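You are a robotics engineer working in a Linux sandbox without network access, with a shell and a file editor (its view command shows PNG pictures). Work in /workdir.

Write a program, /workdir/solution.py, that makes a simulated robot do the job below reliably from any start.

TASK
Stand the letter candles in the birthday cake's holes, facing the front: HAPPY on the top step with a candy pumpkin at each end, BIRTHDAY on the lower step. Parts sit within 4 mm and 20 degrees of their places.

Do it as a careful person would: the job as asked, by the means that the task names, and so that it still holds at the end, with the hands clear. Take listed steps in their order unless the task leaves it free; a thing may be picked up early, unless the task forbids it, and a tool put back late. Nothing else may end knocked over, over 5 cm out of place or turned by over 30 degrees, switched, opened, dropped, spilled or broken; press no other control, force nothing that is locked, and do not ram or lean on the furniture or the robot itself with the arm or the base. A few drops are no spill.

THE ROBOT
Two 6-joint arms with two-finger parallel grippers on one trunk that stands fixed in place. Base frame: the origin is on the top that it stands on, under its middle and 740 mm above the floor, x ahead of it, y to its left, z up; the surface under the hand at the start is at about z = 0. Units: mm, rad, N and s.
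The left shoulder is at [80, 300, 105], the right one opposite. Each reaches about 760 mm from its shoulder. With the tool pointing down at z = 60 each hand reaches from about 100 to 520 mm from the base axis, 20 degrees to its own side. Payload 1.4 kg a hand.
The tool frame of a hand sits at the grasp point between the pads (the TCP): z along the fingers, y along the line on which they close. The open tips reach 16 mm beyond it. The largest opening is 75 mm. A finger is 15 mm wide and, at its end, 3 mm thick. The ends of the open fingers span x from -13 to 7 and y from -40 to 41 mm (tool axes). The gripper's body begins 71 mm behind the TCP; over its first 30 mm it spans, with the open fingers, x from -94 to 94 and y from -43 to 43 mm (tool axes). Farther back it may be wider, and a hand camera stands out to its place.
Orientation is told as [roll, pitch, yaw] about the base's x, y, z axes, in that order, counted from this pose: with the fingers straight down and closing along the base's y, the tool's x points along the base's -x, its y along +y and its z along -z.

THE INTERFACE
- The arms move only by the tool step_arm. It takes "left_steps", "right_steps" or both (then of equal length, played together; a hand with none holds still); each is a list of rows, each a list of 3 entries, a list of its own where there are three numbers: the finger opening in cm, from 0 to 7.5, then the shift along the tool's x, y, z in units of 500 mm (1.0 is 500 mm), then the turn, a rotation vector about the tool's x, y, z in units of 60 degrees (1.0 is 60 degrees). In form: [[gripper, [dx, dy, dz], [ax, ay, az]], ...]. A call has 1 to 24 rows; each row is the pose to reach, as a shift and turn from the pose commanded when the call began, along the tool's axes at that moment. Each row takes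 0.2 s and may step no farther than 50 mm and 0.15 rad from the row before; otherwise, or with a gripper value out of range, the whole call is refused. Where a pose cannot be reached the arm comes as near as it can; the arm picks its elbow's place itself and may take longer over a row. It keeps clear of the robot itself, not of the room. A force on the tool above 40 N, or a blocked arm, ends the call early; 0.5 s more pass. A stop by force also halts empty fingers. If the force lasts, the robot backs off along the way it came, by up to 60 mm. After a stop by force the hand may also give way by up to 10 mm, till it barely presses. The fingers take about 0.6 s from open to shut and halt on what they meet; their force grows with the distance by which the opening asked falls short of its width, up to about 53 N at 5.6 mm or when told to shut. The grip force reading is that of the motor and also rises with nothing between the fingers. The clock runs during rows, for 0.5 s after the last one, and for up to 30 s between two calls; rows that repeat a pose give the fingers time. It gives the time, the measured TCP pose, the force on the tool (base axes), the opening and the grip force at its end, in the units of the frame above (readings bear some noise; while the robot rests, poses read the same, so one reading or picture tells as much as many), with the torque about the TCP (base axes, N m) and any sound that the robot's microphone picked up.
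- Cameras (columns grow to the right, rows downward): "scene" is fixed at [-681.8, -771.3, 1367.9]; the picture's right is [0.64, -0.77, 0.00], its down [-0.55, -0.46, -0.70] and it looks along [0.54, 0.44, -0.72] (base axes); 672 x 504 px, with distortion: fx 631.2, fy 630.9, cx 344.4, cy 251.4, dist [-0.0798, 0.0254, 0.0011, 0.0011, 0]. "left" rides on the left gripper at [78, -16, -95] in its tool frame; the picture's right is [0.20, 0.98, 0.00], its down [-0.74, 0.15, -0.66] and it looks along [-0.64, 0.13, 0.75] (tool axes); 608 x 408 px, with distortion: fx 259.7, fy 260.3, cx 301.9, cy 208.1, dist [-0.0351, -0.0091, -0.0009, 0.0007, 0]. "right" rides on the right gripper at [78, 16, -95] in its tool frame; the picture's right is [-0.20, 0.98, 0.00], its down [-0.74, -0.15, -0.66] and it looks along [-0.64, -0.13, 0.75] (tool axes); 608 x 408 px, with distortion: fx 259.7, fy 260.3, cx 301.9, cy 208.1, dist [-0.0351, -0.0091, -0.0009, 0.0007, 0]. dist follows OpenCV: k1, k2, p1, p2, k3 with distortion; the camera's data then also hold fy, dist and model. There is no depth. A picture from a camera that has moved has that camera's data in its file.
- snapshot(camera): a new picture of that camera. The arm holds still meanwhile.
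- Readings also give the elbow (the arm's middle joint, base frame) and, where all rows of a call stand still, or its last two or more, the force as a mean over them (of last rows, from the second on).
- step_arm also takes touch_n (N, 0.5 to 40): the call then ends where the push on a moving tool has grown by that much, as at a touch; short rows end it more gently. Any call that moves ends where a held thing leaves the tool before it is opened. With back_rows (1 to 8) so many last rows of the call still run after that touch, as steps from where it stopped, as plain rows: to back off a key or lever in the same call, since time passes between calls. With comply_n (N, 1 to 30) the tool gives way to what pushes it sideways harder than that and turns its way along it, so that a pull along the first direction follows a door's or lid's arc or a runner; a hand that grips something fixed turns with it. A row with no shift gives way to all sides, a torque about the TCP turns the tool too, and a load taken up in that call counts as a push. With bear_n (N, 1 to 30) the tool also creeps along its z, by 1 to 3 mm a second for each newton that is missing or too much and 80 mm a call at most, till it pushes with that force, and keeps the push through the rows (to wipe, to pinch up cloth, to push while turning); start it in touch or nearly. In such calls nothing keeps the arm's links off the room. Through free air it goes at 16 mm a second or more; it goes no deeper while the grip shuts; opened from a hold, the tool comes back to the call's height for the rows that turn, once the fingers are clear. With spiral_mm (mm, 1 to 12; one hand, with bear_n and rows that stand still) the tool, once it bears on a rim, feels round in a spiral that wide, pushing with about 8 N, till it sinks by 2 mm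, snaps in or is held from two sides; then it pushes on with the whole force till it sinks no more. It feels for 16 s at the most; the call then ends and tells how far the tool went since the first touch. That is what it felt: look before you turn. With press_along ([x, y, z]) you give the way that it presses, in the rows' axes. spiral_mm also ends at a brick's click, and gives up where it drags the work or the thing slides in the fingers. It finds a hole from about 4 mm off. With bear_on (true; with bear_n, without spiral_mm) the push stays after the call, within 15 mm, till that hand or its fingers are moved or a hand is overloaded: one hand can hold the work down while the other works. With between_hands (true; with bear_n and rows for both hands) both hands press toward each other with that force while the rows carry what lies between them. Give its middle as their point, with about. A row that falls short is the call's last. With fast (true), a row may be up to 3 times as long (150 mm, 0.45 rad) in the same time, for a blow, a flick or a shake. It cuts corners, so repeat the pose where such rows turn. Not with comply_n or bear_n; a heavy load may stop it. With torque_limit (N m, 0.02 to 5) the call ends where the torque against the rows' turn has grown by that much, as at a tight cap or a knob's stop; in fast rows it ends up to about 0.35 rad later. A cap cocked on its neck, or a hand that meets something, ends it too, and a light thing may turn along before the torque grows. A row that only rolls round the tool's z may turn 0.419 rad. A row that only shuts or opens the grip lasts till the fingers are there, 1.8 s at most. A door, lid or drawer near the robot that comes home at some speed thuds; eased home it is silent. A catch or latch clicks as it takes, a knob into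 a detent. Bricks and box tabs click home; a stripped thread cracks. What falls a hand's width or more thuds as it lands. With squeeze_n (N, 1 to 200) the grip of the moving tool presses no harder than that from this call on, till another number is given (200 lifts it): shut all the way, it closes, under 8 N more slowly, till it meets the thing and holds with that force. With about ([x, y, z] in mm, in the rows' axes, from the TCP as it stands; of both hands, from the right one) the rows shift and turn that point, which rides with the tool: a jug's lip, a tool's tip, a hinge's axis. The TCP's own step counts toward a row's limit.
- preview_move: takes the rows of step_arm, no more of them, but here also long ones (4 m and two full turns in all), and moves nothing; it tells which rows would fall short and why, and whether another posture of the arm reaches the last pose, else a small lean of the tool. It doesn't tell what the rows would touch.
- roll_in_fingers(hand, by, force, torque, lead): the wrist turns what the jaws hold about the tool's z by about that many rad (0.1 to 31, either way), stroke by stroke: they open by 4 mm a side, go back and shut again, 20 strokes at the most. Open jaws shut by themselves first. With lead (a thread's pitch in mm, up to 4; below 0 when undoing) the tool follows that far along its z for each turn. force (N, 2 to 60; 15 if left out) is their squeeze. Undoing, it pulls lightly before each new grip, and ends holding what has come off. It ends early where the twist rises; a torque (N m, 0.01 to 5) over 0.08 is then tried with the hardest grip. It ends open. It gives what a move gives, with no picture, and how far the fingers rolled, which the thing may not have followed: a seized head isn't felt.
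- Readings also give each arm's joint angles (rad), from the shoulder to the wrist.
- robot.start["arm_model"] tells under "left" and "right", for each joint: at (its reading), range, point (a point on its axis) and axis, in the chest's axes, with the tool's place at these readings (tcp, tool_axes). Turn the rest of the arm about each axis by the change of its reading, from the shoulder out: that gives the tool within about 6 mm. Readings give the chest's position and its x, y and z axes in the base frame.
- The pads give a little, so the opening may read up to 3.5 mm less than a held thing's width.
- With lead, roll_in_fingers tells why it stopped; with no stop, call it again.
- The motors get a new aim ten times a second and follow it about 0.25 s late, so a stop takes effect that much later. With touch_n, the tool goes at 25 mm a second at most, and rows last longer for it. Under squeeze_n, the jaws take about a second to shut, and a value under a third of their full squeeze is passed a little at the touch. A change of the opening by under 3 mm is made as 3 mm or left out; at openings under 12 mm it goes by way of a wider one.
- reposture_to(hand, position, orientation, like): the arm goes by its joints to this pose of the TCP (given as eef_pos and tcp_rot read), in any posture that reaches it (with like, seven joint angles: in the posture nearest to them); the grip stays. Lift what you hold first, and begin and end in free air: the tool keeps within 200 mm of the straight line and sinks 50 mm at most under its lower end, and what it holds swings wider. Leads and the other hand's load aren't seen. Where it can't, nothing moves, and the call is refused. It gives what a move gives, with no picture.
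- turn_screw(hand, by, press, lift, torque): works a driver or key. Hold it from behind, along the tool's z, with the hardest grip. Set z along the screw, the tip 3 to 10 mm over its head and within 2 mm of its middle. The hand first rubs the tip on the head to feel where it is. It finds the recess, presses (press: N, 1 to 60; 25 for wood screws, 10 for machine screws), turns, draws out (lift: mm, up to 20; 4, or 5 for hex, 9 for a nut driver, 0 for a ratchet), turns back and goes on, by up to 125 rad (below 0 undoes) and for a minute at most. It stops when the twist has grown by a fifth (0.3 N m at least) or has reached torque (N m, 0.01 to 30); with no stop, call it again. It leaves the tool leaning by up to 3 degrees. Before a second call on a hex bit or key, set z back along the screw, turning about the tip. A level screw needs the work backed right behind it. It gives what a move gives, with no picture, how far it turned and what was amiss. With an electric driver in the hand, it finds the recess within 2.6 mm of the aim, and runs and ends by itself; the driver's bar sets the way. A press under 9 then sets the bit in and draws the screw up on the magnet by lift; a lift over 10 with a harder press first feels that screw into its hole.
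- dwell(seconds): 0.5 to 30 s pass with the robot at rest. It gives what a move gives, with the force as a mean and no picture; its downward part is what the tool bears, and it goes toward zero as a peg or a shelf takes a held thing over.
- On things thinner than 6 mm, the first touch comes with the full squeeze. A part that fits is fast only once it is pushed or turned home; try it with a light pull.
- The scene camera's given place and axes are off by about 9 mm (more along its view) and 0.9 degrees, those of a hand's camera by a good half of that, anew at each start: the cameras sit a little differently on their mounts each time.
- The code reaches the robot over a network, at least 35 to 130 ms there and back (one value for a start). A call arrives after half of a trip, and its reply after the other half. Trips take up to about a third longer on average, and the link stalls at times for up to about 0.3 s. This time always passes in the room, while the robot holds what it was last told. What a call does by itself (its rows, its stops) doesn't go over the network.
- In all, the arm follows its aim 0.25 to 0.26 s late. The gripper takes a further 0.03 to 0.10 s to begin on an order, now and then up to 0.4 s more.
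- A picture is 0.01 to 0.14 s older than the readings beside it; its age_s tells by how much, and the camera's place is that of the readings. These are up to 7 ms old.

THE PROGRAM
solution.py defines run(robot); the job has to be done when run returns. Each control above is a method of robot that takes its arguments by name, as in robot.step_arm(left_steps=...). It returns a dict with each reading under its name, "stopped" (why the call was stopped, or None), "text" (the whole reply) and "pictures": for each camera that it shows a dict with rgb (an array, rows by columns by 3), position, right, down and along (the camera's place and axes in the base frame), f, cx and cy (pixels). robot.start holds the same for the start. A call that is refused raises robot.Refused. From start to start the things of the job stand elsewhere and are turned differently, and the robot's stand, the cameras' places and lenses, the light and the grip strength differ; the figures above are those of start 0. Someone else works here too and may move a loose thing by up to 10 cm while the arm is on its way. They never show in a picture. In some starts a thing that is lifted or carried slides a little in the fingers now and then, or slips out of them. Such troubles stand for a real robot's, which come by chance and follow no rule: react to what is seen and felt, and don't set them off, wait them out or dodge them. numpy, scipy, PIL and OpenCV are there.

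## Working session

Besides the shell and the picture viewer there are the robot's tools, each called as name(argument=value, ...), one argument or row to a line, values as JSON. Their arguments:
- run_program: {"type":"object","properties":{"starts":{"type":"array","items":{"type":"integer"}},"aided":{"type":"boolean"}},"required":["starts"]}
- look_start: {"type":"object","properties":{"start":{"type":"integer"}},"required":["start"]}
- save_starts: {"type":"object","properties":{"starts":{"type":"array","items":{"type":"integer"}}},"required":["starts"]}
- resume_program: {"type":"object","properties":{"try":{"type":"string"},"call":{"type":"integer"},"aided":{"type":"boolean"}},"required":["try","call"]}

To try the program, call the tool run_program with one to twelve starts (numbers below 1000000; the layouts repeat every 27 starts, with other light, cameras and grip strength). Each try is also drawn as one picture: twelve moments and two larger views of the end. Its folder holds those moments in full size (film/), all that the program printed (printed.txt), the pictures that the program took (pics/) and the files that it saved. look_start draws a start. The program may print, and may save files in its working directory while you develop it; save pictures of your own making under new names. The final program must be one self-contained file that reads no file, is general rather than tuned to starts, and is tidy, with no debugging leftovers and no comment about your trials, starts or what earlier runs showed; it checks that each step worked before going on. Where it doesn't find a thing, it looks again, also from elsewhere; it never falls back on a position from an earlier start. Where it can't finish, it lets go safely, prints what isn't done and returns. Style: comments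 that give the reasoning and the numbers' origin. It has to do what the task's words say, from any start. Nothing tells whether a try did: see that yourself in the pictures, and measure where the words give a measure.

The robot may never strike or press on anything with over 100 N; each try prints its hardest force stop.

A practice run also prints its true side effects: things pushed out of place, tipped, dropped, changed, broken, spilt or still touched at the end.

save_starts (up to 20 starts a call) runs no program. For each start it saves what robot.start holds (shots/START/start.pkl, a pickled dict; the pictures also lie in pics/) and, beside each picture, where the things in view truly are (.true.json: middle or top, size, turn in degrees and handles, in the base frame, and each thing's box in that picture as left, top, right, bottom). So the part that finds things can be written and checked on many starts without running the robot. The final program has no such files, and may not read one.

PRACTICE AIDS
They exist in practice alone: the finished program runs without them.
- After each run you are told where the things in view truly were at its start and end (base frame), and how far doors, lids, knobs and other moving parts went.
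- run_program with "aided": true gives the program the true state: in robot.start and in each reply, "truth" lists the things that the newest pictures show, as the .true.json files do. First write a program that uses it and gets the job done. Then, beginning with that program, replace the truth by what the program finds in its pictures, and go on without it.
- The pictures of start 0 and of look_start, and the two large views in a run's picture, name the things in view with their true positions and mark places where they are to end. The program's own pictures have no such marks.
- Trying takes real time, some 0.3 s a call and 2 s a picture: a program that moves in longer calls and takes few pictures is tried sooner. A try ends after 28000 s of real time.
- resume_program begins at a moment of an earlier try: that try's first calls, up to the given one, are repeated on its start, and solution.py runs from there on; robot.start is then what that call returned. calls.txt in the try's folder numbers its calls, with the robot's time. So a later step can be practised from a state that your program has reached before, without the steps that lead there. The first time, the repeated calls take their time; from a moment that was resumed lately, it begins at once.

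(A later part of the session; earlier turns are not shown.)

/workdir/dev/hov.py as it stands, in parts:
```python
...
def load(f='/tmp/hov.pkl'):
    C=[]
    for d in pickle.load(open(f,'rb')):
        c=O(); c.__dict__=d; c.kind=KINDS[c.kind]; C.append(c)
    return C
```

```bash
cd /workdir; cat src/70_world.py src/75_things.py; cat dev/dbg.py dev/wrap.py dev/build.sh dev/boot.py dev/rp.py dev/an.py dev/p3.py dev/pics.py dev/sub.py
```

```text
# --------------------------------------------------------------------------------------
# What is where. The arms' readings are off by degrees, so the offsets of their joints and
# cameras are worked out together with the places of the things, from all sightings so far.
# --------------------------------------------------------------------------------------

def spread_of(*sigmas):
    return np.diag(np.square(sigmas))


class Thing:
    """The cake or a block. Each time it is found moved, it gets a new place."""

    def __init__(self, model):
        self.model = model
        self.place = None  # x, y, yaw
        self.inspected = False  # whether the parts on it have been looked for

    @property
    def pose(self):
        return upright(*self.place)

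    def seat(self, hole, yaw=0.0):
        """The pose, in this thing's frame, of a part that stands in a hole."""
        return pose(rot([0, 0, yaw]), self.model.holes[hole] + self.model.seat * UP)


class Part:
    """A candle or a pumpkin. local is its pose in the frame of what it stands on or, while it is
    held, of the tool."""

    def __init__(self, kind, on, local):
        self.kind, self.on, self.local = kind, on, local

    @property
    def pose(self):
        return self.on.pose @ self.local

    @property
    def hole(self):
        """The hole that it stands in, if any."""
        off = np.linalg.norm(self.on.model.holes + self.on.model.seat * UP - self.local[:3, 3], axis=1)
        return int(off.argmin()) if off.min() < 5 else None


class World:
    # How far the joints and the cameras' mounts are off at most starts, by the task's figures
    ERRORS = np.r_[[2.2 * DEG] * 6, [4.5] * 3, [0.35 * DEG] * 3, [1.0 * DEG] * 3]

    def __init__(self, arms):
        self.arms = arms
        arms[0].other, arms[1].other = arms[::-1]
        self.places, self.sightings = [], []
        self.cake, self.blocks, self.parts = Thing(Cake), [], []
        self.spread = np.diag(np.tile(self.ERRORS, len(arms)) ** 2)

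    @property
    def things(self):
        return [thing for thing in [self.cake] + self.blocks if thing.place is not None]

    def free_holes(self, thing, without=None):
        others = [part.local[:3, 3] for part in self.parts if part.on is thing and part is not without]
        return [i for i, hole in enumerate(thing.model.holes) if all(np.linalg.norm(hole - p) > 20 for p in others)]

    def predict(self, arm, angles, place):
        """A thing's pose in an arm's camera (of the tool, without place), how it depends on
        the unknowns, and the covariance that play in the joints and the fit add to it."""
        count = len(self.ERRORS)
        J = np.zeros((6, count * len(self.arms) + 3 * len(self.places)))
        own = J[:, count * self.arms.index(arm):]
        tool, points, axes = arm.kin.chain(angles + arm.offsets(angles))
        where = tool if place is None else upright(*place)
        T = inv(tool @ arm.mount) @ where
        own[:, 6:12] = -adjoint(inv(T))
        if place is not None:
            own[:, :6] = -adjoint(inv(where)) @ np.c_[np.cross(points, axes), axes].T
            own[:, 12:15] = own[:, 1:4] * arm.loads(angles)
            column = count * len(self.arms) + 3 * [p is place for p in self.places].index(True)
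            J[:2, column:column + 2], J[5, column + 2] = where[:2, :2].T, 1
        play = own[:, :12] * np.r_[[0.12 * DEG] * 6, [0.4] * 3, [0.08 * DEG] * 3]
        return T, J, play @ play.T

    def record(self, view, place, fit):
        """Adds a sighting and solves for all the unknowns again (Gauss-Newton)."""
        self.sightings.append((view.arm, view.angles, place, fit))
        count = len(self.ERRORS)
        for _ in range(5):
            now = np.concatenate([arm.errors for arm in self.arms] + [np.zeros(3)] * len(self.places))
            sigma = np.concatenate([self.ERRORS] * len(self.arms) + [(100, 100, 1)] * len(self.places))
            A, b = np.diag(sigma ** -2.0), -now / sigma ** 2
            for arm, angles, where, seen in self.sightings:
                T, J, play = self.predict(arm, angles, where)
                soften = np.linalg.inv(np.eye(6) + seen.info @ play)
                A += J.T @ soften @ seen.info @ J
                b += J.T @ soften @ (seen.pull - seen.info @ six(inv(seen.T) @ T))
            self.spread = np.linalg.inv(A)
            step = self.spread @ b
            for i, arm in enumerate(self.arms):
                arm.errors += step[count * i:count * (i + 1)]
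            for where, change in zip(self.places, step[count * len(self.arms):].reshape(-1, 3)):
                where += change
            if np.abs(step / sigma).max() < 0.05:
                break

    def new_place(self, T, sigma=100.0):
        self.places.append(np.array([T[0, 3], T[1, 3], yaw_of(T)]))
        self.spread = np.pad(self.spread, (0, 3))
        self.spread[-3:, -3:] = spread_of(sigma, sigma, sigma / 100)
        return self.places[-1]

    def expect(self, view, place):
        T, J, play = self.predict(view.arm, view.angles, place)
        return T, J @ self.spread @ J.T + play


# --------------------------------------------------------------------------------------
# Finding the fingers, the cake and the blocks in a view
# --------------------------------------------------------------------------------------

CELL = 7.0  # mm, of the top views that are searched
FIELD = np.stack(np.meshgrid(np.arange(-60, 680, CELL), np.arange(-680, 680, CELL), indexing="ij"), -1)
SURPRISE = 30.0  # a chi-square of six degrees of freedom passes this once in 25,000 times
CAMERA = np.zeros(3)


def covers(world, view, but=None):
    """All that may hide something in a view, as (pose in the camera, shape)."""
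    tool = inv(view.arm.mount)
    out = [(tool, gripper(view.opening))]
    out += [(view.pose_of(thing), thing.model.shape) for thing in world.things if thing is not but]
    out += [(view.pose_of(part.on) @ part.local, part.kind.bulk)
            for part in world.parts if part.on and but not in (part, part.on)]
    if view.arm.held not in (None, but):
        out.append((tool @ view.arm.held.local, CARRIED))
    back = inv(view.camera)
    if but is not None and but is view.arm.other.held:
        return out
    return out + [(back @ T, shape) for T, shape in view.other_arm]


def find_fingers(world, view):
    """The fingers are always in the picture, and tell how the camera sits on its mount."""
    fit = Fit(view, *world.expect(view, None), lambda T: [finger_edges(view.arm.width)])
    if fit.share > 0.7:
        world.record(view, None, fit)


def fit_thing(world, view, thing, guess, spread):
    others = covers(world, view, thing)
    own = [(part.local, part.kind.bulk) for part in world.parts if part.on is thing]
    free = world.free_holes(thing)
    if thing is not world.cake and not thing.inspected:  # any of its holes may hold a letter
        own, free = [(pose(p=hole), Letter.bulk) for hole in thing.model.holes], []

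    def edges(T):
        groups = thing.model.edges(inv(T)[:3, 3], free)
        P = apply(T, np.concatenate([group[0] for group in groups]))
        shown = ~hidden(CAMERA, P, others + [(T @ local, shape) for local, shape in own], 1.5)
        ends = np.cumsum([len(group[0]) for group in groups])
        return [select(group, keep) for group, keep in zip(groups, np.split(shown, ends))]

    return Fit(view, guess, spread, edges)


@functools.cache
def area_kernels(model):
    """For each yaw in steps of 10 degrees, the weights of the model's areas on the search grid."""
    grid = CELL * (np.moveaxis(np.indices((67, 67)), 0, -1) - 33)
    kernels = {}
    for yaw in np.arange(0, model.turn - 0.01, 10 * DEG):
        u, v = np.moveaxis(grid @ rot([0, 0, yaw])[:2, :2], -1, 0)
        layers = kernels[yaw] = {}
        for colour, z, (half, front, back), weight in model.areas:
            inside = np.minimum(half - np.abs(u), np.minimum(v - front, back - v))
            layers[colour, z] = layers.get((colour, z), 0) + weight * np.clip(inside / CELL + 0.5, 0, 1)
    return kernels


def likely_poses(view, model, allowed):
    """Where the model's coloured areas match the picture as seen from above, best first."""
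    kernels, back, top_views = area_kernels(model), inv(view.camera), {}
    for colour, z in kernels[0]:
        P = apply(back, np.dstack([FIELD, np.full(FIELD.shape[:2], z)]))
        top_views[colour, z] = sample(view.features[colour], view.px(P)) * view.shows(P)
    score = allowed * np.array([sum(cv2.filter2D(top_views[key], -1, kernel, borderType=cv2.BORDER_CONSTANT)
                                    for key, kernel in layers.items()) for layers in kernels.values()])
    # Less than 25 cells' worth of a match is hardly a corner of the thing.
    peaks = np.argwhere((score == ndimage.maximum_filter(score, 5, mode="wrap")) & (score > max(25, score.max() / 2)))
    peaks = sorted(peaks, key=lambda peak: -score[tuple(peak)])[:4]
    return [back @ upright(*FIELD[i, j], list(kernels)[k]) for k, i, j in peaks]


def search(world, view, thing, allowed):
    """The best fit of a thing anywhere on the allowed cells, if it leaves no doubt."""
    def refit(guess, size):
        fit = fit_thing(world, view, thing, guess, size ** 2 * spread_of(1, 1, 1, 0.003, 0.003, 0.007))
        if fit.share > 0.4:  # its first rounds may have been led astray, so once more from there
            fit = fit_thing(world, view, thing, fit.T, 25 * spread_of(1, 1, 1, 0.005, 0.005, 0.007))
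        return fit

    fits = [refit(guess, 14) for guess in likely_poses(view, thing.model, allowed)]
    if not fits:
        return None
    best = max(fits, key=lambda fit: fit.merit)
    # A fit that is one hole off along the rows meets most edges, too.
    pitch = thing.model.holes[1] - thing.model.holes[0]
    best = max([best] + [refit(best.T @ pose(p=k * pitch), 5) for k in (-1, 1)], key=lambda fit: fit.merit)
    lean = math.acos(min(1, (view.camera @ best.T)[2, 2]))
    return best if beyond_doubt(best) and lean < 12 * DEG else None


def beyond_doubt(fit):
    """Right fits meet four fifths of their edges or more, and from nearby are good to a millimetre."""
    return fit.met > 50 and fit.share > 0.76 and np.diag(fit.spread)[:3].max() < 1.5 ** 2


def surprise(world, view, thing, fit):
    T, spread = world.expect(view, thing.place)
    off = six(inv(T) @ fit.T)
    return off @ np.linalg.solve(spread + fit.spread, off)


def within(place, radius):
    return np.linalg.norm(FIELD - place[:2], axis=-1) < radius


def track(world, view, thing, insist=False):
    """Finds a known thing in a view, also after it was moved. Unless told to insist, it does
    not search for a thing of which little should show."""
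    T, spread = world.expect(view, thing.place)
    loose = spread + spread_of(2, 2, 0.5, 0.003, 0.003, 0.02)  # the hands may have nudged it
    fit = fit_thing(world, view, thing, T, loose)
    if fit.seen < 50 and not insist:
        return False
    if fit.met < (14 if insist else 35) or fit.share < 0.7 or fit.moved @ np.linalg.solve(loose, fit.moved) > SURPRISE \
            or np.diag(spread)[:3].max() > 8 ** 2:
        fit = search(world, view, thing, within(thing.place, 170))  # moved by 100 mm, and the arm's error
        if fit is None:
            return False
        if abs(wrap(yaw_of(inv(T) @ fit.T))) > thing.model.turn / 2:
            fit = fit_thing(world, view, thing, fit.T @ upright(0, 0, math.pi), loose)
    if surprise(world, view, thing, fit) > SURPRISE:
        if not beyond_doubt(fit):
            return False
        thing.place = world.new_place(view.camera @ fit.T)
    view.found[thing] = fit
    world.record(view, thing.place, fit)
    return True


def discover(world, view):
    """Searches a view for the cake and for blocks that are not known yet."""
    for thing in [world.cake] * (world.cake.place is None) + [Thing(Block)]:
        allowed = np.ones(FIELD.shape[:2], bool)
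        for known in world.things:
            allowed &= ~within(known.place, 170)
        fit = search(world, view, thing, allowed)
        if fit:
            thing.place = world.new_place(view.camera @ fit.T)
            view.found[thing] = fit
            world.record(view, thing.place, fit)
            if thing is not world.cake:
                world.blocks.append(thing)


# ---- development output
np.set_printoptions(precision=1,suppress=True,linewidth=200)
_NOTES=[]
def _n(): return len(REC.log)-1 if 'REC' in globals() else 0
def DBG(what,*a):
    if what=='look':
        v,=a; v.call=_n(); print(f'[{_n()}] look',v.arm.name,' '.join(f"{t.model.name}:{f.met}/{f.seen}@{t.place[0]:.0f},{t.place[1]:.0f},{t.place[2]/DEG:.0f}" for t,f in v.found.items()))
        _NOTES.append(dict(what='look',call=_n(),arm=v.arm.name,mount=v.arm.mount,camera=v.camera,opening=v.opening,found={t.model.name:f.T for t,f in v.found.items()},held=v.arm.held and (v.arm.held.kind.name,v.arm.held.local)))
    elif what=='confirm':
        v,p,f=a; print(f'    confirm {p.kind.name} {f.met}/{f.seen}',f.moved[:3],f.moved[3:]/DEG)
        _NOTES.append(dict(what='confirm',call=v.call,kind=p.kind.name,T=f.T,mount=v.arm.mount,opening=v.opening))
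    elif what=='hold':
        v,p,f,g=a; d=lambda f: f'{f.met}/{f.seen} tip {apply(inv(inv(v.arm.mount)@p.local)@f.T,TIP)-TIP} rot {f.moved[3:]/DEG}'
        print(f'    hold {p.kind.name} firm',d(f),'slid',d(g))
        _NOTES.append(dict(what='hold',call=v.call,kind=p.kind.name,T=f.T,T2=g.T,local=p.local,mount=v.arm.mount,opening=v.opening))
    elif what=='survey':
        w,=a; print('parts',' '.join(f'{p.kind.name}{p.hole}/{yaw_of(p.local)/DEG:.0f}' for p in w.parts),'places',len(w.places))
        for m in w.arms: print(m.name,m.errors[:6]/DEG,m.errors[6:9],m.errors[9:]/DEG)
    elif what=='move':
        hole,p,cost,mv=a
        print(f'[{_n()}] MOVE hole {hole} {p.kind.name} cost {cost:.1f}',*((mv[0].name,'tilt %.0f'%(math.acos(min(1,-mv[1][2,2]))/DEG),mv[2].model.name,mv[3][:3,3],round(yaw_of(mv[3])/DEG)) if mv else ()))
    elif what=='closed':
        m,miss,before=a; print(f'[{_n()}]  closed width {m.width} miss',miss,'y %.1f'%before[1,3])
    elif what=='pair':
        w,own,side,p,th,seat=a
        def vs(v): return dict(call=v.call,arm=v.arm.name,mount=v.arm.mount,camera=v.camera,opening=v.opening,cast=v.cast,other=[T for T,_ in v.other_arm],expect=w.expect(v,th.place),fit=(v.found[th].T,v.found[th].spread) if th in v.found else None,poses=[v.pose_of(t) for t in w.things])
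        _NOTES.append(dict(what='pair',call=own.call,own=vs(own),side=vs(side),kind=p.kind.name,local=p.local,seat=seat,thing=w.things.index(th),places=[t.place.copy() for t in w.things],parts=[(q.kind.name,w.things.index(q.on),q.local) for q in w.parts if q.on]))
    elif what=='hover': print('    hover shift',a[2])
    elif what=='down': print(f'    [{_n()}] h{a[0]:.0f}',a[1],'F',a[2])
    else: print(f'[{_n()}]',what,*a)


# ---- development wrapper
import pickle as _pickle, traceback as _tb, time as _time
class _Rec:
    def __init__(s,r): s._r=r; s.start=r.start; s.log=[('start',{},s._strip(r.start))]
    def _strip(s,r):
        r=dict(r); r['pictures']={k:{a:b for a,b in v.items() if a!='rgb'} for k,v in (r.get('pictures') or {}).items()}; return r
    def __getattr__(s,n):
        f=getattr(s._r,n)
        def g(**k):
            try: r=f(**k)
            except Exception as e:
                s.log.append((n,k,'refused '+str(e))); raise
            s.log.append((n,k,s._strip(r))); return r
        return g if n!='Refused' else f
_run=run
def run(robot):
    global REC
    REC=_Rec(robot); t=_time.time()
    try: _run(REC)
    except Exception: print(_tb.format_exc())
    finally:
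        _pickle.dump(REC.log,open('log.pkl','wb')); _pickle.dump(_NOTES,open('notes.pkl','wb')); print('calls',len(REC.log),'real',round(_time.time()-t),'cpu',round(_time.process_time())); print(' '*2600)
cd /workdir; cat src/*.py dev/dbg.py $@ dev/wrap.py > solution.py; python -m pyflakes solution.py 2>/dev/null | head; python -c "import ast;ast.parse(open('solution.py').read())"
import glob,json,pickle,sys,os,time
def DBG(*a): pass
for f in sorted(x[:-3] for x in os.listdir('/workdir/src') if x.endswith('.py')): exec(open(f'/workdir/src/{f}.py').read())
from mont import mont
from truth import layout
np.set_printoptions(precision=2,suppress=True,linewidth=200)
def loadrun(run):
    """list of (name,kwargs,reply) with pictures filled in"""
    d=f'/workdir/runs/{run}'; L=pickle.load(open(d+'/log.pkl','rb'))
    F={c:sorted(glob.glob(f'{d}/pics/*_{c}.png'),key=lambda f:int(os.path.basename(f).split('_')[0])) for c in('left','right','scene')}
    for i,(n,k,r) in enumerate(L):
        if isinstance(r,dict):
            for c,p in r['pictures'].items(): p['file']=F[c].pop(0); p['rgb']=cv2.imread(p['file'])[...,::-1]
    return L
class R0:
    def __init__(s,st): s.start=st
def surveys():
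    out={}
    for d in sorted(glob.glob('/workdir/runs/009_*')):
        L=loadrun(os.path.basename(d)); s=int(d.split('start')[1]); pics=[]
        for n,k,r in L:
            if n=='snapshot': pics.append((k['camera'],r['pictures'][k['camera']],last[k['camera']+'_width']))
            else: last=r
        out[s]=(L[0][2],pics)
    import logs
    for run,s in(('005_start3',3),('006_start15',15)):
        S=logs.snaps(run,['block','cake']); out[s]=(pickle.load(open(f'/workdir/shots/{s}/start.pkl','rb')),[(x['h'],x['pic'],x['r'][x['h']+'_width']) for x in S if x['h']!='scene'])
    return out
def blocks_of(parts):
    out=[]
    for sg in(1,-1):
        P=np.array([p[1:3] for p in parts if p[2]*sg>0 and p[0]!='@']); best=None
        H=np.array([(u,v) for u in(-84,-28,28,84) for v in(-40,40)])
        for yaw in np.arange(-140,-40,0.25):
            Q=H@rot([0,0,yaw*DEG])[:2,:2].T
            for h in Q:
                c=P[0]-h
                d=P[:,None]-(Q+c)[None]; j=np.linalg.norm(d,axis=2).argmin(1); e=d[np.arange(len(P)),j]; c=c+e.mean(0); e=((e-e.mean(0))**2).sum()
                if best is None or e<best[0]: best=(e,c,yaw)
        out.append(upright(*best[1],best[2]*DEG))
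    return out
def draw(pic,T,groups,im=None,k=2):
    if im is None: im=cv2.resize(pic.rgb[...,::-1].astype(np.uint8),None,fx=k,fy=k,interpolation=cv2.INTER_CUBIC)
    for j,g in enumerate(groups):
        P=apply(T,g[0]); P=P[pic.shows(P)]
        for u in pic.px(P): cv2.circle(im,tuple(np.round((u+.5)*k-.5).astype(int)),1,[(255,0,0),(0,255,0),(0,0,255),(255,0,255),(255,255,0)][j%5],-1)
    return im
class EndOfLog(Exception): pass
class Replay:
    """plays a try's replies back, whatever is asked"""
    class Refused(Exception): pass
    def __init__(s,run,stop=10**9): s.L=loadrun(run); s.start=s.L[0][2]; s.log=[0]; s.stop=stop
    def __getattr__(s,n):
        def f(**k):
            i=len(s.log)
            if i>=min(len(s.L),s.stop): raise EndOfLog()
            if s.L[i][0]!=n:
                if n!='snapshot' and s.L[i][0]=='snapshot': return next(r for m,_,r in s.L[i::-1] if m!='snapshot')
                while n=='snapshot' and s.L[i][0]!=n:
                    s.log.append(0); i+=1
                    if i>=len(s.L): raise EndOfLog()
            s.log.append(0); return s.L[i][2]
        return f
def truth_of(r):
    t=r.get('truth'); return (t['things'] if isinstance(t,dict) else t) or []
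from boot import *
import boot,traceback
exec(open('/workdir/dev/dbg.py').read(),boot.__dict__)
def replay(run,stop=10**9):
    R=boot.REC=Replay(run,stop)
    try: boot.run(R)
    except Exception as e:
        tb=e.__traceback__; fr={}
        while tb: fr[tb.tb_frame.f_code.co_name]=tb.tb_frame.f_locals; tb=tb.tb_next
        if not isinstance(e,EndOfLog): traceback.print_exc(limit=-2)
        return fr
if __name__=='__main__': replay(sys.argv[1],*map(int,sys.argv[2:]))
import pickle,sys,re,math,numpy as np
def holes():
    return np.array([(34*(i-3),42,104) for i in range(7)]+[(34*(i-3.5),-44,58) for i in range(8)],float)
def tr(r):
    return (r.get('truth') or []) if isinstance(r,dict) else []
def rel(c,p):
    a=math.radians(c['yaw']); d=np.array(p['centre'])-[c['centre'][0],c['centre'][1],0]
    return np.array([d[0]*math.cos(a)+d[1]*math.sin(a),-d[0]*math.sin(a)+d[1]*math.cos(a),d[2]])
for run in sys.argv[1:]:
    L=pickle.load(open(f'/workdir/runs/{run}/log.pkl','rb')); txt=open(f'/workdir/runs/{run}/printed.txt').read()
    moves=[(int(m[1]),m[2]) for m in re.finditer(r'\[(\d+)\] MOVE (.*)',txt)]
    print('==',run)
    z=52; cake=None; last={}
    ev={}
    for i,(n,k,r) in enumerate(L):
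        for t in tr(r):
            if 'cake' in t['name'] or 'block' in t['name']:
                s=(*t['centre'],t['yaw'])
                o=last.get(t['name'])
                if o is None or abs(s[2]-o[2])>=1 or max(abs(a-b) for a,b in zip(s,o))>=2:
                    if o: ev.setdefault(i,[]).append(f"{t['name'][:12]} {o}->{s}")
                    last[t['name']]=s
        if isinstance(r,dict) and r.get('stopped'): ev.setdefault(i,[]).append(r['stopped'][:100])
    for (a,m),(b,_) in zip(moves,moves[1:]+[(len(L),'')]):
        hole=int(m.split()[1]); kind=m.split()[2]; nm='pumpkin' if kind=='pumpkin' else f'letter {kind.lower()} '
        tgt=np.array([float(x) for x in re.search(r'\[(.*)\]',m)[1].split()]) if '[' in m else None
        s=''
        snaps=[i for i in range(a+1,min(b+1,len(L))) if L[i][0]=='snapshot']
        for i in snaps[-2:]:
            T=tr(L[i][2]); c=[t for t in T if 'cake' in t['name']]
            if c: cake=c[0]
            P=[t for t in T if nm in t['name']]
            if P and cake and 'cake' in m:
                p=min(P,key=lambda p:np.linalg.norm(rel(cake,p)[:2]-tgt[:2])); d=rel(cake,p)-tgt
                s+=f" |{i}: {d[0]:.0f},{d[1]:.0f},{d[2]:.0f} yaw{(p['yaw']-cake['yaw']+180)%360-180:.0f} tilt{p['tilt']}"
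            else: s+=f' |{i}: -'
        print(a,re.sub(r'\s+',' ',m.replace('hole ','').replace('cost ','c')),s)
        for i in range(a+1,b+1):
            for e in ev.get(i,[]): print('      !',i,e)
from p1 import *
import boot
# offline: the whole job with perfect arms, checking that ways and watch places exist
class Fake:
    pass
def sim(s,rng):
    w=world_of(s,rng); o=''; t0=time.time()
    for a in w.arms:
        a.q=posture(a,*SWEEP[0]); a.opening=0
        a.true_angles=lambda a=a:a.q
        def follow(path,a=a):
            a.q=path[-1]; a.minspare=min(getattr(a,'minspare',9),min(a.kin.spare(a.as_read(q)) for q in path))
        a.follow=follow
    class V: found={t:1 for t in w.things}
    boot.look=lambda *a,**k:V
    log=[]
    boot.DBG=lambda what,*a: log.append(a[0]) if what=='watch' else None
    done=[]
    for hole in ORDER:
        cand=[(next_move(w,p,hole),p) for p in w.parts if p.kind.name==WANTED[hole] and p not in done]
        (cost,mv),p=min(cand,key=lambda c:c[0][0]); o+=' '+WANTED[hole][0]+':'
        for k in range(5):
            if not np.isfinite(cost): o+='XXXX'; p.on=w.cake; p.local=pose(p=Cake.holes[hole]); break
            arm,G,th,seat=mv
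            try:
                arm.opening=open_for(p.kind); overlook(w,arm,p.on,p.pose@G)
                h=p.on.model.height; T=p.pose@G; p.on=None; p.local=inv(G); arm.held=p; arm.opening=0
                arm.q=arm.kin.angles(stages(arm,T,h)[-1])
                T=th.pose@seat@G; overlook(w,arm,th,T)
                watch(w,arm,th,seat,[]); o+=f'{arm.name[0].upper()}{log[-1]:.0f}'
            except Blocked as e: o+=f'<{e}>'
            arm.held=None; p.on=th; p.local=seat; arm.opening=open_for(p.kind); arm.q=arm.kin.angles(stages(arm,th.pose@seat@G,th.model.height)[-1])
            if in_place(w,p,hole): break
            cost,mv=next_move(w,p,hole)
        done.append(p)
    print(s,int(layout(s)[0][2]),o,'spare',[round(a.minspare,2) for a in w.arms],round(time.time()-t0),flush=True)
if __name__=='__main__':
    rng=np.random.default_rng(int(sys.argv[1])) if int(sys.argv[1]) else None
    for s in map(int,sys.argv[2:]): sim(s,rng)
from boot import *
# usage: pics.py scale cols run:call,call ...
ims=[];lab=[]
for a in sys.argv[3:]:
    run,calls=a.split(':'); L=loadrun(run)
    for c in calls.split(','):
        for p in L[int(c)][2]['pictures'].values(): ims.append(np.ascontiguousarray(p['rgb'][::-1,::-1,::-1])); lab.append(f'{run}:{c}')
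mont(ims,int(sys.argv[2]),'/workdir/view/a.png',float(sys.argv[1]),lab)
def sub(p,*pairs):
    p=p if p.startswith('/') else '/workdir/src/'+p; s=open(p).read()
    for a,b in pairs:
        assert a in s,(p,a)
        s=s.replace(a,b)
    open(p,'w').write(s)
def between(p,a,b,new):
    p=p if p.startswith('/') else '/workdir/src/'+p; s=open(p).read(); i=s.index(a); j=s.index(b,i) if b else len(s)
    open(p,'w').write(s[:i]+new+s[j:])
```

```bash
cd /workdir; ls runs | tail -20; ls runs/015_start28; cat dev/p1.py dev/truth.py dev/ph2.py; head -c 3500 runs/015_start30/printed.txt
```

```text
010_start0
010_start19
011_start0
012_start0
013_start0
013_start19
014_start0
014_start10
014_start19
014_start2
014_start6
014_start9
015_start28
015_start30
015_start31
015_start34
015_start37
015_start39
016_start0
017_start0
calls.txt
film
film.png
log.pkl
notes.pkl
pics
printed.txt
solution.py
from boot import *
from truth import start
def full_parts(s):
    cake,parts=layout(s); B=blocks_of(parts); out=[]
    for sg,T,names in((1,B[0],'ADBPYR@A'),(-1,B[1],'TH @YHPI')):
        for h,c in zip(Block.holes,names):
            if c==' ': continue
            q=apply(T,h); near=[p for p in parts if p[0]==c and math.hypot(p[1]-q[0],p[2]-q[1])<20]
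            out.append(near[0] if near else (c,q[0],q[1],yaw_of(T)/DEG))
    return cake,B,out
def world_of(s,rng=None):
    cake,Bs,parts=full_parts(s); st=start(9); w=World([Arm(R0(st),h) for h in('left','right')])
    if rng is not None:
        for a in w.arms: a.errors[:6]=rng.normal(0,2*DEG,6)
    w.cake.place=w.new_place(upright(cake[0],cake[1],cake[2]*DEG))
    for B in Bs: t=Thing(Block); t.place=w.new_place(B); w.blocks.append(t)
    for c,x,y,yaw in parts:
        t=w.blocks[int(y<cake[1])]; w.parts.append(Part(KINDS['pumpkin' if c=='@' else c],t,inv(t.pose)@upright(x,y,yaw*DEG,28)))
    return w
if __name__=='__main__':
  rng=np.random.default_rng(int(sys.argv[1])) if int(sys.argv[1]) else None
  for s in map(int,sys.argv[2:]):
    w=world_of(s,rng); done=[]; o=''; t0=time.time(); n=0
    for hole in ORDER:
        cand=[(next_move(w,p,hole),p) for p in w.parts if p.kind.name==WANTED[hole] and p not in done]
        (cost,mv),p=min(cand,key=lambda c:c[0][0]); o+=' '+WANTED[hole][0]+':'
        for k in range(5):
            if not np.isfinite(cost): o+='XXXX'; p.on=w.cake; p.local=pose(p=Cake.holes[hole]); break
            arm,G,th,seat=mv; o+=f'{arm.name[0].upper()}{round(math.acos(min(1,-G[2,2]))/DEG)}'+('b' if th is not w.cake else ''); n+=1
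            p.on=th; p.local=seat
            if in_place(w,p,hole): o+='!' if cost>17 and p.kind.name!='pumpkin' else ''; break
            cost,mv=next_move(w,p,hole)
        done.append(p)
    print(s,int(layout(s)[0][2]),n,o,round(time.time()-t0),flush=True)
import json,pickle,numpy as np
def layout(s):
    T={}
    for k in (s%27,s%27+27):
        if k>39: continue
        for c in ['scene','left','right']:
            for t in json.load(open(f'/workdir/shots/{k}/pics/000_{c}.true.json'))['things']: T[(t['name'],tuple(t['centre']))]=t
    cake=[t for t in T.values() if 'cake' in t['name']][0]
    parts=[(t['name'].split()[1].upper() if 'letter' in t['name'] else '@',*t['centre'][:2],t['yaw']) for t in T.values() if 'letter' in t['name'] or 'pumpkin' in t['name']]
    return (*cake['centre'][:2],cake['yaw']),parts
def start(s): return pickle.load(open(f'/workdir/shots/{s}/start.pkl','rb'))
from boot import *
R=sum([pickle.load(open(f'/tmp/ph_{k}.pkl','rb')) for k in (0,1)],[])
class O: pass
def ev(verbose=False):
    out=[]; key=None
    for r in R:
        if (r['k'],r['slide'])!=key: key=(r['k'],r['slide']); part=Part(KINDS[r['kind']],None,r['taken']); hold=Hold(part); i=0
        tabs=[(t.astype(float),J) for t,J in r['tabs']]; hold.matches=lambda *a: tabs.pop(0); own=O(); own.arm=O(); own.arm.mount=np.eye(4)
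        off,doubt=hold.update(None,own,None,None,r['spread']+OPT['floor']**2*np.eye(3))
        X=r['tool']@pose(p=off)@part.local; th=six(inv(r['true'])@part.local); th=np.linalg.norm(th[3:])/DEG*np.sign(th[4])
        e=apply(X,[0,0,3 if r['kind']=='pumpkin' else 9])-r['truth'][0] if r['truth'] else np.full(3,np.nan)
        out.append((r,i,th,e,doubt,apply(X,TIP))); i+=1
    for sl in (False,True):
        for i in (0,1,2):
            S=[o for o in out if (o[0]['slide']!=0)==sl and o[1]==i]; E=np.array([o[3] for o in S]); TH=np.array([o[2] for o in S])
            print(' slid' if sl else ' firm',i,'sd',np.nanstd(E,0),'max',np.nanmax(abs(E),0).round(1),f'th sd {TH.std():.1f} max {abs(TH).max():.1f} n>5: {(abs(TH)>5).sum()}',end=' |' if i<2 else '\n')
    if verbose:
        for r,i,th,e,doubt,tip in out:
            if abs(th)>4.5 or abs(e[:2]).max()>2.3 or doubt>1.2: print(r['run'],r['call'],r['kind'][:2],r['slide'],i,f'th {th:.1f} doubt {doubt:.1f}',e.round(1))
    return out
if __name__=='__main__':
    for a in sys.argv[1:]:
        OPT.update(eval(f'dict({a})')); print(OPT); ev(len(sys.argv)==2)
[6] look left 
[8] look left 
[10] look left cake:155/167@345,16,-23 block:97/99@375,-307,110
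[12] look left cake:121/139@344,16,-24 block:70/97@375,-307,110
[15] look right cake:58/61@342,14,-24 block:67/67@373,-309,109
[17] look right cake:168/175@342,13,-24 block:58/58@373,-309,109
[19] look right cake:192/198@342,13,-24
[21] look right cake:169/189@343,12,-24 block:51/53@396,337,93
[23] look right block:58/59@373,-311,109
[26] look left block:54/56@396,335,93 cake:45/52@344,12,-24
parts I0/173 P1/173 H2/177 Y3/-168 pumpkin4/45 H6/177 T7/-168 A0/164 pumpkin1/90 RNone/-178 Y3/-169 P4/-171 B5/179 D6/178 A7/-173 places 3
left [-2.3 -0.3 -1.  -2.9  1.8 -1.6] [ 2.9  1.7 -3.7] [-0.5  0.3  0.1  0.7  0.2  0.2]
right [-0.3 -0.6 -0.4 -0.7 -2.6 -1.8] [-2.2 -0.   1.9] [-0.8  0.2 -0.1  0.4  0.3  0.5]
[26] MOVE hole 1 H cost 20.0 right tilt 20 cake [-119.  -44.   62.] -120
[29] look right block:56/60@373,-310,109
    confirm H 76/80 [-1.2  0.3 -1.4] [ 0.3 -0.7 -6. ]
[38]  closed width 8.5 miss [0.1 0.  0.2] y -0.3
[48] look right cake:167/190@344,12,-24 block:55/58@373,-310,109 block:52/53@396,336,93
[49] watch 241.84529249385642 [ 82.1 155.9 210.7]
[50] look left cake:147/167@343,13,-24
    [58] h12 [-0.1 -0.1 -0.9] F [ 0.1 -0.1 -1.5]
[59] look right cake:136/144@343,13,-24
[60] look left cake:143/164@343,13,-24
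    [61] h5 [ 0.3  0.  -1.2] F [1.  2.1 2.7]
[62] look right cake:126/138@343,13,-24
[63] look left cake:140/161@343,13,-24
    [64] h-2 [-0.1 -0.5 -1.4] F [-0.4 -2.9  0.7]
[65] look right cake:122/133@343,13,-24
[66] look left cake:130/154@343,13,-24
[77] look left cake:132/153@343,13,-24
    confirm H 108/123 [ 0.4 -0.6  0.8] [0.6 2.2 3.9]
[77] MOVE hole 1 H cost 10.0 left tilt 20 cake [-68.  42. 108.] 0
[81] look left cake:94/97@343,13,-24
    confirm H 53/68 [0.3 0.5 0.4] [ 0.6  0.1 -2.7]
[91]  closed width 8.5 miss [0.1 0.5 0.3] y -0.3
[102] look left cake:99/106@343,13,-24 block:81/105@374,-310,109 block:64/70@395,336,93
[103] watch 203.9048800401238 [267.8 -94.3 213. ]
[104] look right cake:78/87@343,13,-24
    [109] h12 [ 0.7 -0.4 -1. ] F [ 3.3 -4.3  2.3]
[110] look left cake:73/73@343,13,-24 block:58/66@373,-310,109
[111] look right cake:77/87@343,13,-24
    [113] h5 [-0.3  0.  -0.6] F [0.8 0.5 1.5]
[114] look left cake:72/72@343,13,-24 block:57/65@373,-310,109
[115] look right cake:76/86@343,13,-24
    [116] h-2 [0.5 0.2 0.5] F [ 5.  -2.   3.5]
[117] look left cake:67/69@343,13,-24 block:54/63@373,-310,109
[118] look right cake:73/81@343,13,-24
[127] look right cake:70/78@343,12,-24
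    confirm H 81/117 [-0.9  0.1  0.5] [-0.  -1.8  4.2]
[127] MOVE hole 2 A cost 10.0 left tilt 20 cake [-34.  42. 108.] 0
[130] look left block:67/69@396,336,93 cake:63/69@343,12,-24
    confirm A 75/75 [0.4 0.8 0.2] [ 0.9 -0.2 -3.3]
[138]  closed width 8.5 miss [ 0.5  0.1 -0.1] y 1.1
[147] look left cake:79/81@343,12,-24 block:97/106@373,-310,109 block:65/65@396,335,93
[148] watch 199.90909266932823 [ 249.8 -118.9   99.9]
[149] look right cake:63/67@343,12,-24
    [154] h12 [ 0.  -0.5 -0. ] F [ 3.3 -4.7  3.2]
[155] look left cake:50/50@343,12,-24
[156] look right cake:61/67@344,13,-24
    [157] h5 [ 0.   0.4 -0.4] F [ 4.2 -4.1  3.1]
[158] look left cake:52/52@344,13,-24
[159] look right cake:61/67@344,13,-24
    [160] h-2 [-0.5  0.4  0. ] F [ 4.9 -3.7  2.7]
[161] look left cake:53/53@344,13,-24
[162] look right cake:61/67@344,13,-24
[171] look right cake:62/67@344,13,-24
    confirm A 74/88 [-0.4  0.3  0.8] [-0.4  0.4  4.4]
[171] MOVE hole 3 P cost 
```

View /workdir/start0/pics/000_scene.png

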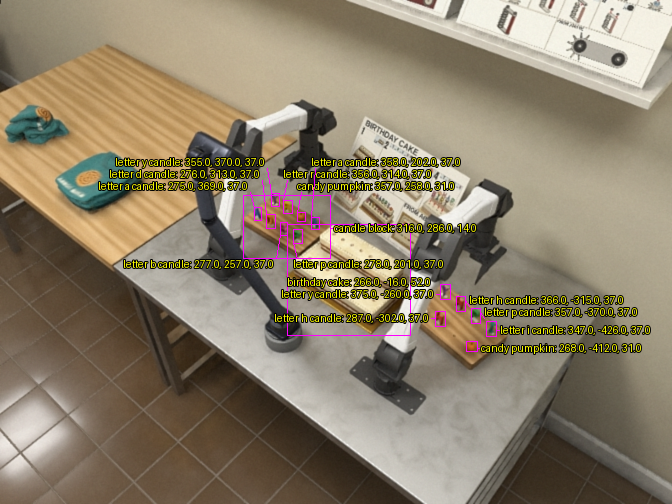

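```bash
cd /workdir; python - <<'E'
import pickle
for run in ('015_start37','015_start39','015_start28'):
    L=pickle.load(open(f'runs/{run}/log.pkl','rb'))
    for i,(n,k,r) in enumerate(L):
        if isinstance(r,dict) and (r.get('stopped') or 'reach' in r['text'] or 'short' in r['text']) or isinstance(r,str):
            print(run,i,n,len(list(k.values())[0]) if n=='step_arm' else '', r if isinstance(r,str) else (r['stopped'], r['text'][:700]))
            print('---')
print([k for k in L[-1][2]])
E
tail -5 runs/015_start37/printed.txt | cut -c1-300; grep -h "sound" -r runs/015_start*/calls.txt | head -3
```

```text
015_start37 601 step_arm 9 (None, 'time_s: 863.3\nleft_eef_pos: [161.4, 138.6, 133.3]\nleft_tcp_rot: [-0.091, -0.097, 0.089]\nleft_force: [1.2, -0.3, 0.8]\nleft_ft_torque: [0.1, -0.04, -0.06]\nleft_width: 0.0\nleft_finger_force: 0.0\nleft_joint angles: [0.846, -0.342, 0.0, 2.065, 1.288, 1.595, 0.929]\nleft_elbow: [15.1, 350.9, 354.1]\nright_eef_pos: [231.6, 7.3, 227.3]\nright_tcp_rot: [-0.002, -0.499, 1.573]\nright_force: [-1.6, -5.1, -4.9]\nright_ft_torque: [-0.04, 0.05, 0.08]\nright_width: 8.5\nright_finger_force: 40.7\nright_joint angles: [0.998, 0.122, 0.0, 1.306, 1.285, 1.309, -0.517]\nright_elbow: [88.0, -256.1, 367.1]\nright hand out of reach, approached as far as the arm can: row 8 (row 8: the arm would meet the other arm; short by 9.')
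---
015_start39 323 step_arm 2 (None, "time_s: 459.1\nleft_eef_pos: [258.2, 425.3, 223.1]\nleft_tcp_rot: [0.313, 0.112, -1.257]\nleft_force: [1.2, -1.1, 1.4]\nleft_ft_torque: [-0.12, 0.04, 0.06]\nleft_width: 40.6\nleft_finger_force: 0.0\nleft_joint angles: [-0.295, -0.387, 0.0, 1.806, 1.41, 1.682, -1.588]\nleft_elbow: [-16.1, 277.2, 348.9]\nright_eef_pos: [218.6, -377.4, 62.8]\nright_tcp_rot: [0.038, -0.229, -0.284]\nright_force: [-0.1, -0.3, 1.6]\nright_ft_torque: [-0.03, 0.1, 0.03]\nright_width: 40.6\nright_finger_force: 0.1\nright_joint angles: [-0.483, -0.396, 0.0, 2.374, 0.948, 1.489, -0.195]\nright_elbow: [-13.2, -261.9, 348.8]\nright hand out of reach, approached as far as the arm can: row 1 (row 1: the arm would meet the robot's body; sho")
---
015_start28 341 step_arm 2 ('stopped in row 2 (left hand): the force on the tool passed its limit at 40 N (the readings are from after the stop); the commanded pose is now the measured one', "time_s: 505.0\nleft_eef_pos: [395.2, 349.9, 62.5]\nleft_tcp_rot: [-0.011, -0.374, -1.571]\nleft_force: [2.7, 0.3, -0.2]\nleft_ft_torque: [-0.05, 0.1, 0.03]\nleft_width: 40.3\nleft_finger_force: 0.1\nleft_joint angles: [-0.204, 0.321, 0.0, 1.684, 1.227, 1.208, -1.794]\nleft_elbow: [161.1, 321.2, 356.0]\nright_eef_pos: [246.8, -430.0, 212.4]\nright_tcp_rot: [-0.305, 0.016, 1.114]\nright_force: [0.2, 1.0, 0.7]\nright_ft_torque: [-0.01, -0.01, 0.0]\nright_width: 24.5\nright_finger_force: 0.0\nright_joint angles: [-0.387, -0.394, 0.0, 1.833, 1.4, 1.606, -1.51]\nright_elbow: [-16.1, -269.1, 348.9]\nleft joints allow a turn about the tool's z of: [0.175, -4.014]\nchest position: [0.0, 0.1, 105.0]\nchest axes: [[1.0, ")
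---
['stopped', 'text', 'time_s', 'left_eef_pos', 'left_tcp_rot', 'left_force', 'left_ft_torque', 'left_width', 'left_finger_force', 'left_joint angles', 'left_elbow', 'right_eef_pos', 'right_tcp_rot', 'right_force', 'right_ft_torque', 'right_width', 'right_finger_force', 'right_joint angles', 'right_elbow', 'chest position', 'chest axes', 'stops so far', 'truth', 'pictures']
    raise Blocked(f"the {self.name} arm was stopped: {reply['stopped'] or 'out of reach'}")
<run_path>.Blocked: the right arm was stopped: out of reach

calls 603 real 1233 cpu 119
                                                                                                                                                                                                                                                                                                            
```

```bash
cd /workdir; python - <<'E'
import pickle
for run,i in (('015_start37',601),('015_start39',323),('015_start28',341)):
    L=pickle.load(open(f'runs/{run}/log.pkl','rb'))
    r=L[i][2]; print(r['text'][r['text'].index('right_elbow'):],r['stops so far'],'\n----')
import glob,re,collections
c=collections.Counter()
for f in glob.glob('runs/01[45]*/log.pkl'):
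    for n,k,r in pickle.load(open(f,'rb')):
        if isinstance(r,dict):
            for l in r['text'].split('\n'):
                c[re.sub(r'[-\d.]+','#',l)[:70]]+=1
for l,n in c.most_common(60): print(n,l)
E
```

```text
Traceback (most recent call last):
  File "<stdin>", line 4, in <module>
KeyError: 'stops so far'
```

```bash
cd /workdir; python - <<'E'
import pickle
for run,i in (('015_start37',601),('015_start39',323),('015_start28',341)):
    L=pickle.load(open(f'runs/{run}/log.pkl','rb'))
    r=L[i][2]; print(r['text'][r['text'].index('right_elbow'):],r.get('stops so far'),'\n----')
import glob,re,collections
c=collections.Counter()
for f in glob.glob('runs/01[45]*/log.pkl'):
    for n,k,r in pickle.load(open(f,'rb')):
        if isinstance(r,dict):
            for l in r['text'].split('\n'):
                c[re.sub(r'[-\d.]+','#',l)[:70]]+=1
for l,n in c.most_common(60): print(n,l)
E
```

```text
right_elbow: [88.0, -256.1, 367.1]
right hand out of reach, approached as far as the arm can: row 8 (row 8: the arm would meet the other arm; short by 9.0 mm and 0.0 rad)
right joints allow a turn about the tool's z of: [0.0, 0.0]
chest position: [0.2, 0.0, 105.1]
chest axes: [[1.0, 0.0, 0.0], [0.0, 1.0, 0.0], [0.0, 0.0, 1.0]] None 
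----
right_elbow: [-13.2, -261.9, 348.8]
right hand out of reach, approached as far as the arm can: row 1 (row 1: the arm would meet the robot's body; short by 8.0 mm and 0.0 rad)
right joints allow a turn about the tool's z of: [2.443, -2.094]
chest position: [-0.0, 0.2, 104.9]
chest axes: [[1.0, 0.0, 0.0], [0.0, 1.0, 0.0], [0.0, 0.0, 1.0]] None 
----
right_elbow: [-16.1, -269.1, 348.9]
left joints allow a turn about the tool's z of: [0.175, -4.014]
chest position: [0.0, 0.1, 105.0]
chest axes: [[1.0, 0.0, 0.0], [0.0, 1.0, 0.0], [0.0, 0.0, 1.0]]
stops so far: 1, the hardest at 40 N
stopped in row 2 (left hand): the force on the tool passed its limit at 40 N (the readings are from after the stop); the commanded pose is now the measured one 1, the hardest at 40 N 
----
5822 time_s: #
5822 left_eef_pos: [#, #, #]
5822 left_tcp_rot: [#, #, #]
5822 left_force: [#, #, #]
5822 left_ft_torque: [#, #, #]
5822 left_width: #
5822 left_finger_force: #
5822 left_joint angles: [#, #, #, #, #, #, #]
5822 left_elbow: [#, #, #]
5822 right_eef_pos: [#, #, #]
5822 right_tcp_rot: [#, #, #]
5822 right_force: [#, #, #]
5822 right_ft_torque: [#, #, #]
5822 right_width: #
5822 right_finger_force: #
5822 right_joint angles: [#, #, #, #, #, #, #]
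5822 right_elbow: [#, #, #]
5822 chest position: [#, #, #]
5822 chest axes: [[#, #, #], [#, #, #], [#, #, #]]
2980 left joints allow a turn about the tool's z of: [#, #]
2801 right joints allow a turn about the tool's z of: [#, #]
1182 taken
1177 left_mean force: [#, #, #]
1177 right_mean force: [#, #, #]
4 stops so far: #, the hardest at # N
2 right hand out of reach, approached as far as the arm can: row # (row 
2 heard: thud
2 stopped in row # (left hand): the force on the tool passed its limit a
1 heard: thud, thud
1 left hand out of reach, approached as far as the arm can: row # (row #
```

```bash
cd /workdir; python - <<'E'
import pickle,glob,re
for f in sorted(glob.glob('runs/01[2345]*/log.pkl')):
    L=pickle.load(open(f,'rb'))
    for i,(n,k,r) in enumerate(L):
        if isinstance(r,dict) and ('heard' in r['text'] or r['stopped'] or 'out of reach' in r['text']):
            print(f,i,len(L),n,[ (r[h+'_width']) for h in ('left','right')],[x for x in r if 'heard' in x or 'sound' in x],[l[:150] for l in r['text'].split('\n') if 'heard' in l or 'stopped' in l or 'reach' in l])
E
python - <<'E'
import pickle,glob,numpy as np
# CPU/time statistics
for f in sorted(glob.glob('/workdir/runs/015*/printed.txt')):
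    print(f, [l for l in open(f) if l.startswith('calls')])
E
```

```text
runs/014_start0/log.pkl 554 596 step_arm [8.4, 23.5] ['heard'] ['heard: thud']
runs/014_start10/log.pkl 97 99 step_arm [24.5, 23.4] [] ["left hand out of reach, approached as far as the arm can: row 9 (row 9: the arm can't take that pose from this posture; short by 7.0 mm and 0.035 rad)"]
runs/014_start2/log.pkl 273 376 step_arm [40.7, 40.8] ['heard'] ['heard: thud']
runs/014_start2/log.pkl 374 376 step_arm [8.5, 24.1] [] ['stopped in row 2 (left hand): the force on the tool passed its limit at 43 N (the readings are from after the stop); the commanded pose is now the mea']
runs/014_start9/log.pkl 798 805 step_arm [23.6, 24.3] ['heard'] ['heard: thud, thud']
runs/015_start28/log.pkl 341 343 step_arm [40.3, 24.5] [] ['stopped in row 2 (left hand): the force on the tool passed its limit at 40 N (the readings are from after the stop); the commanded pose is now the mea']
runs/015_start37/log.pkl 601 603 step_arm [0.0, 8.5] [] ['right hand out of reach, approached as far as the arm can: row 8 (row 8: the arm would meet the other arm; short by 9.0 mm and 0.0 rad)']
runs/015_start39/log.pkl 323 325 step_arm [40.6, 40.6] [] ["right hand out of reach, approached as far as the arm can: row 1 (row 1: the arm would meet the robot's body; short by 8.0 mm and 0.0 rad)"]
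/workdir/runs/015_start28/printed.txt ['calls 343 real 1001 cpu 77\n']
/workdir/runs/015_start30/printed.txt ['calls 927 real 1993 cpu 192\n']
/workdir/runs/015_start31/printed.txt ['calls 868 real 1865 cpu 154\n']
/workdir/runs/015_start34/printed.txt ['calls 827 real 1797 cpu 162\n']
/workdir/runs/015_start37/printed.txt ['calls 603 real 1233 cpu 119\n']
/workdir/runs/015_start39/printed.txt ['calls 325 real 715 cpu 86\n']
```

```bash
cd /workdir; grep -c "BLIND" runs/015*/printed.txt; grep -c "THERE?" runs/015*/printed.txt;  grep -c "STANDS?" runs/015*/printed.txt; python dev/an.py 015_start30 | cut -c1-150; grep -h -B3 "THERE?\|STANDS?" runs/015*/printed.txt | cut -c1-120
```

```text
runs/015_start28/printed.txt:0
runs/015_start30/printed.txt:14
runs/015_start31/printed.txt:9
runs/015_start34/printed.txt:3
runs/015_start37/printed.txt:0
runs/015_start39/printed.txt:0
runs/015_start28/printed.txt:1
runs/015_start30/printed.txt:2
runs/015_start31/printed.txt:2
runs/015_start34/printed.txt:1
runs/015_start37/printed.txt:0
runs/015_start39/printed.txt:0
runs/015_start28/printed.txt:0
runs/015_start30/printed.txt:3
runs/015_start31/printed.txt:2
runs/015_start34/printed.txt:1
runs/015_start37/printed.txt:1
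runs/015_start39/printed.txt:0
== 015_start30
26 1 H c20.0 right tilt 20 cake [-119. -44. 62.] -120  |66: 0,-1,28 yaw-119 tilt1 |77: 1,-2,9 yaw-120 tilt2
77 1 H c10.0 left tilt 20 cake [-68. 42. 108.] 0  |118: -1,-2,24 yaw0 tilt1 |127: -1,-1,9 yaw0 tilt2
127 2 A c10.0 left tilt 20 cake [-34. 42. 108.] 0  |162: -0,0,25 yaw0 tilt1 |171: 0,-1,9 yaw0 tilt0
171 3 P c10.0 left tilt 20 cake [ 0. 42. 108.] 0  |206: 1,-1,26 yaw0 tilt1 |215: -1,-0,9 yaw1 tilt4
215 4 P c20.0 right tilt 20 cake [-119. -44. 62.] 30  |254: -0,-0,27 yaw31 tilt1 |265: -0,-2,9 yaw31 tilt3
265 4 P c10.0 left tilt 20 cake [ 34. 42. 108.] 0  |305: -2,-0,27 yaw0 tilt1 |314: -1,0,9 yaw0 tilt3
314 5 Y c13.6 left tilt 20 cake [ 68. 42. 108.] 0  |353: 2,1,27 yaw0 tilt0 |362: -0,1,9 yaw0 tilt1
362 0 pumpkin c17.5 left tilt 20 cake [-102. 42. 108.] -90  |400: 0,-2,19 yaw7 tilt1 |410: 0,-2,3 yaw8 tilt2
410 6 pumpkin c34.5 right tilt 14 cake [-119. -44. 62.] -150  |448: 2,-0,18 yaw-24 tilt0 |459: 1,-1,3 yaw-24 tilt0
459 6 pumpkin c20.9 left tilt 26 cake [102. 42. 108.] -90  |501: 1,-1,19 yaw37 tilt0 |511: -0,0,3 yaw37 tilt2
511 7 B c10.0 left tilt 20 cake [-119. -44. 62.] 0  |550: 2,-0,24 yaw0 tilt0 |561: 0,-1,9 yaw0 tilt1
561 8 I c10.0 right tilt 20 cake [-85. -44. 62.] 0  |603: -1,0,24 yaw2 tilt1 |614: 0,0,9 yaw4 tilt2
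614 9 R c10.8 left tilt 14 cake [-51. -44. 62.] 0  |651: -2,-1,26 yaw0 tilt0 |662: 0,-0,9 yaw0 tilt1
662 10 T c10.0 right tilt 20 cake [-17. -44. 62.] 0  |701: -0,1,25 yaw0 tilt0 |712: 1,0,9 yaw1 tilt1
712 11 H c10.0 right tilt 20 cake [ 17. -44. 62.] 0  |749: -2,0,26 yaw0 tilt1 |760: -0,-0,9 yaw0 tilt3
760 12 D c10.0 left tilt 20 cake [ 51. -44. 62.] 0  |800: 0,0,24 yaw0 tilt0 |811: 0,0,9 yaw0 tilt1
811 13 A c14.9 left tilt 26 cake [ 85. -44. 62.] 0  |851: 2,1,25 yaw0 tilt1 |862: 1,1,9 yaw0 tilt2
862 14 Y c10.0 right tilt 20 cake [119. -44. 62.] 0  |913: -1,2,27 yaw0 tilt1 |924: -1,1,9 yaw0 tilt2
[331] MOVE hole 0 pumpkin cost 17.0 left tilt 20 cake [-102.   42.  108.] -60
[335] look left block:59/59@365,376,103 cake:45/52@379,30,-85
    confirm pumpkin 4/43 [ 7.1 -2.8  0.2] [ 0.1  0.  -0. ]
[335] THERE?
--
[362] MOVE hole 0 pumpkin cost 17.5 left tilt 20 cake [-102.   42.  108.] -90
[365] look left block:76/82@396,336,93 cake:80/99@344,13,-24
    confirm pumpkin 22/44 [ 0.2 -0.1 -0.5] [ 0.5 -0.4  0. ]
[365] THERE?
--
[400] look right cake:136/143@345,13,-24
[410] look right cake:129/137@345,13,-24
    confirm pumpkin 28/52 [ 0.4 -0.3  1.6] [ 0.2  0.5 -0. ]
[410] STANDS?
--
[448] look left cake:69/84@345,13,-24
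[459] look left cake:101/109@345,13,-24
    confirm pumpkin 24/46 [-0.1 -0.1  0.2] [ 0.4 -0.1  0. ]
[459] STANDS?
[459] MOVE hole 6 pumpkin cost 20.9 left tilt 26 cake [102.  42. 108.] -90
[462] look left cake:97/102@345,13,-24 block:56/61@374,-310,109
    confirm pumpkin 24/44 [-0.  -0.2  0. ] [ 0.5 -0.3 -0. ]
[462] THERE?
--
[501] look right cake:45/46@345,13,-24 block:89/91@374,-310,109
[511] look right cake:41/41@345,13,-24 block:88/91@374,-310,109
    confirm pumpkin 23/46 [0.3 0.2 0.8] [ 1.9 -0.7  0. ]
[511] STANDS?
--
[373] MOVE hole 6 pumpkin cost 27.1 right tilt 14 cake [-85. -44.  62.] -150
[377] look right block:58/67@384,-309,82
    confirm pumpkin 23/43 [ 0.3 -0.6  0. ] [ 0.  -0.3 -0. ]
[377] THERE?
--
[420] look left cake:21/21@325,23,90
[431] look left cake:21/21@325,23,90
    confirm pumpkin 9/26 [-0.3 -0.3 -1.2] [ 0.1 -0.2  0. ]
[431] STANDS?
[431] MOVE hole 6 pumpkin cost 13.9 left tilt 20 cake [102.  42. 108.] -150
[434] look left cake:25/25@325,23,90
    confirm pumpkin 19/43 [-0.7 -1.3  0.6] [ 0.5 -0.7  0. ]
[434] THERE?
--
[473] look right cake:54/56@325,23,90
[483] look right cake:48/50@325,23,90
    confirm pumpkin 19/38 [ 1.9  0.3 -0.4] [-0.5  2.5  0. ]
[483] STANDS?
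--
[400] look right cake:70/72@327,-16,179 block:95/105@339,-342,71
[410] look right cake:65/66@327,-16,179 block:99/105@339,-342,71
    confirm pumpkin 21/48 [-0.2  0.1  1.6] [-0.2  0.1 -0. ]
[410] STANDS?
--
[519] MOVE hole 9 R cost 14.3 left tilt 26 cake [-51. -44.  62.] 0
[523] look left block:70/93@385,311,90
    confirm R 41/92 [-0.1 -1.6 -0.4] [-1.   0.1 -1.2]
[523] THERE?
--
[564] look left cake:98/102@275,29,-90
[575] look left cake:95/97@275,29,-90
    confirm T 42/78 [0.6 0.  1.1] [ 0.7  0.9 -6.2]
[575] STANDS?
```

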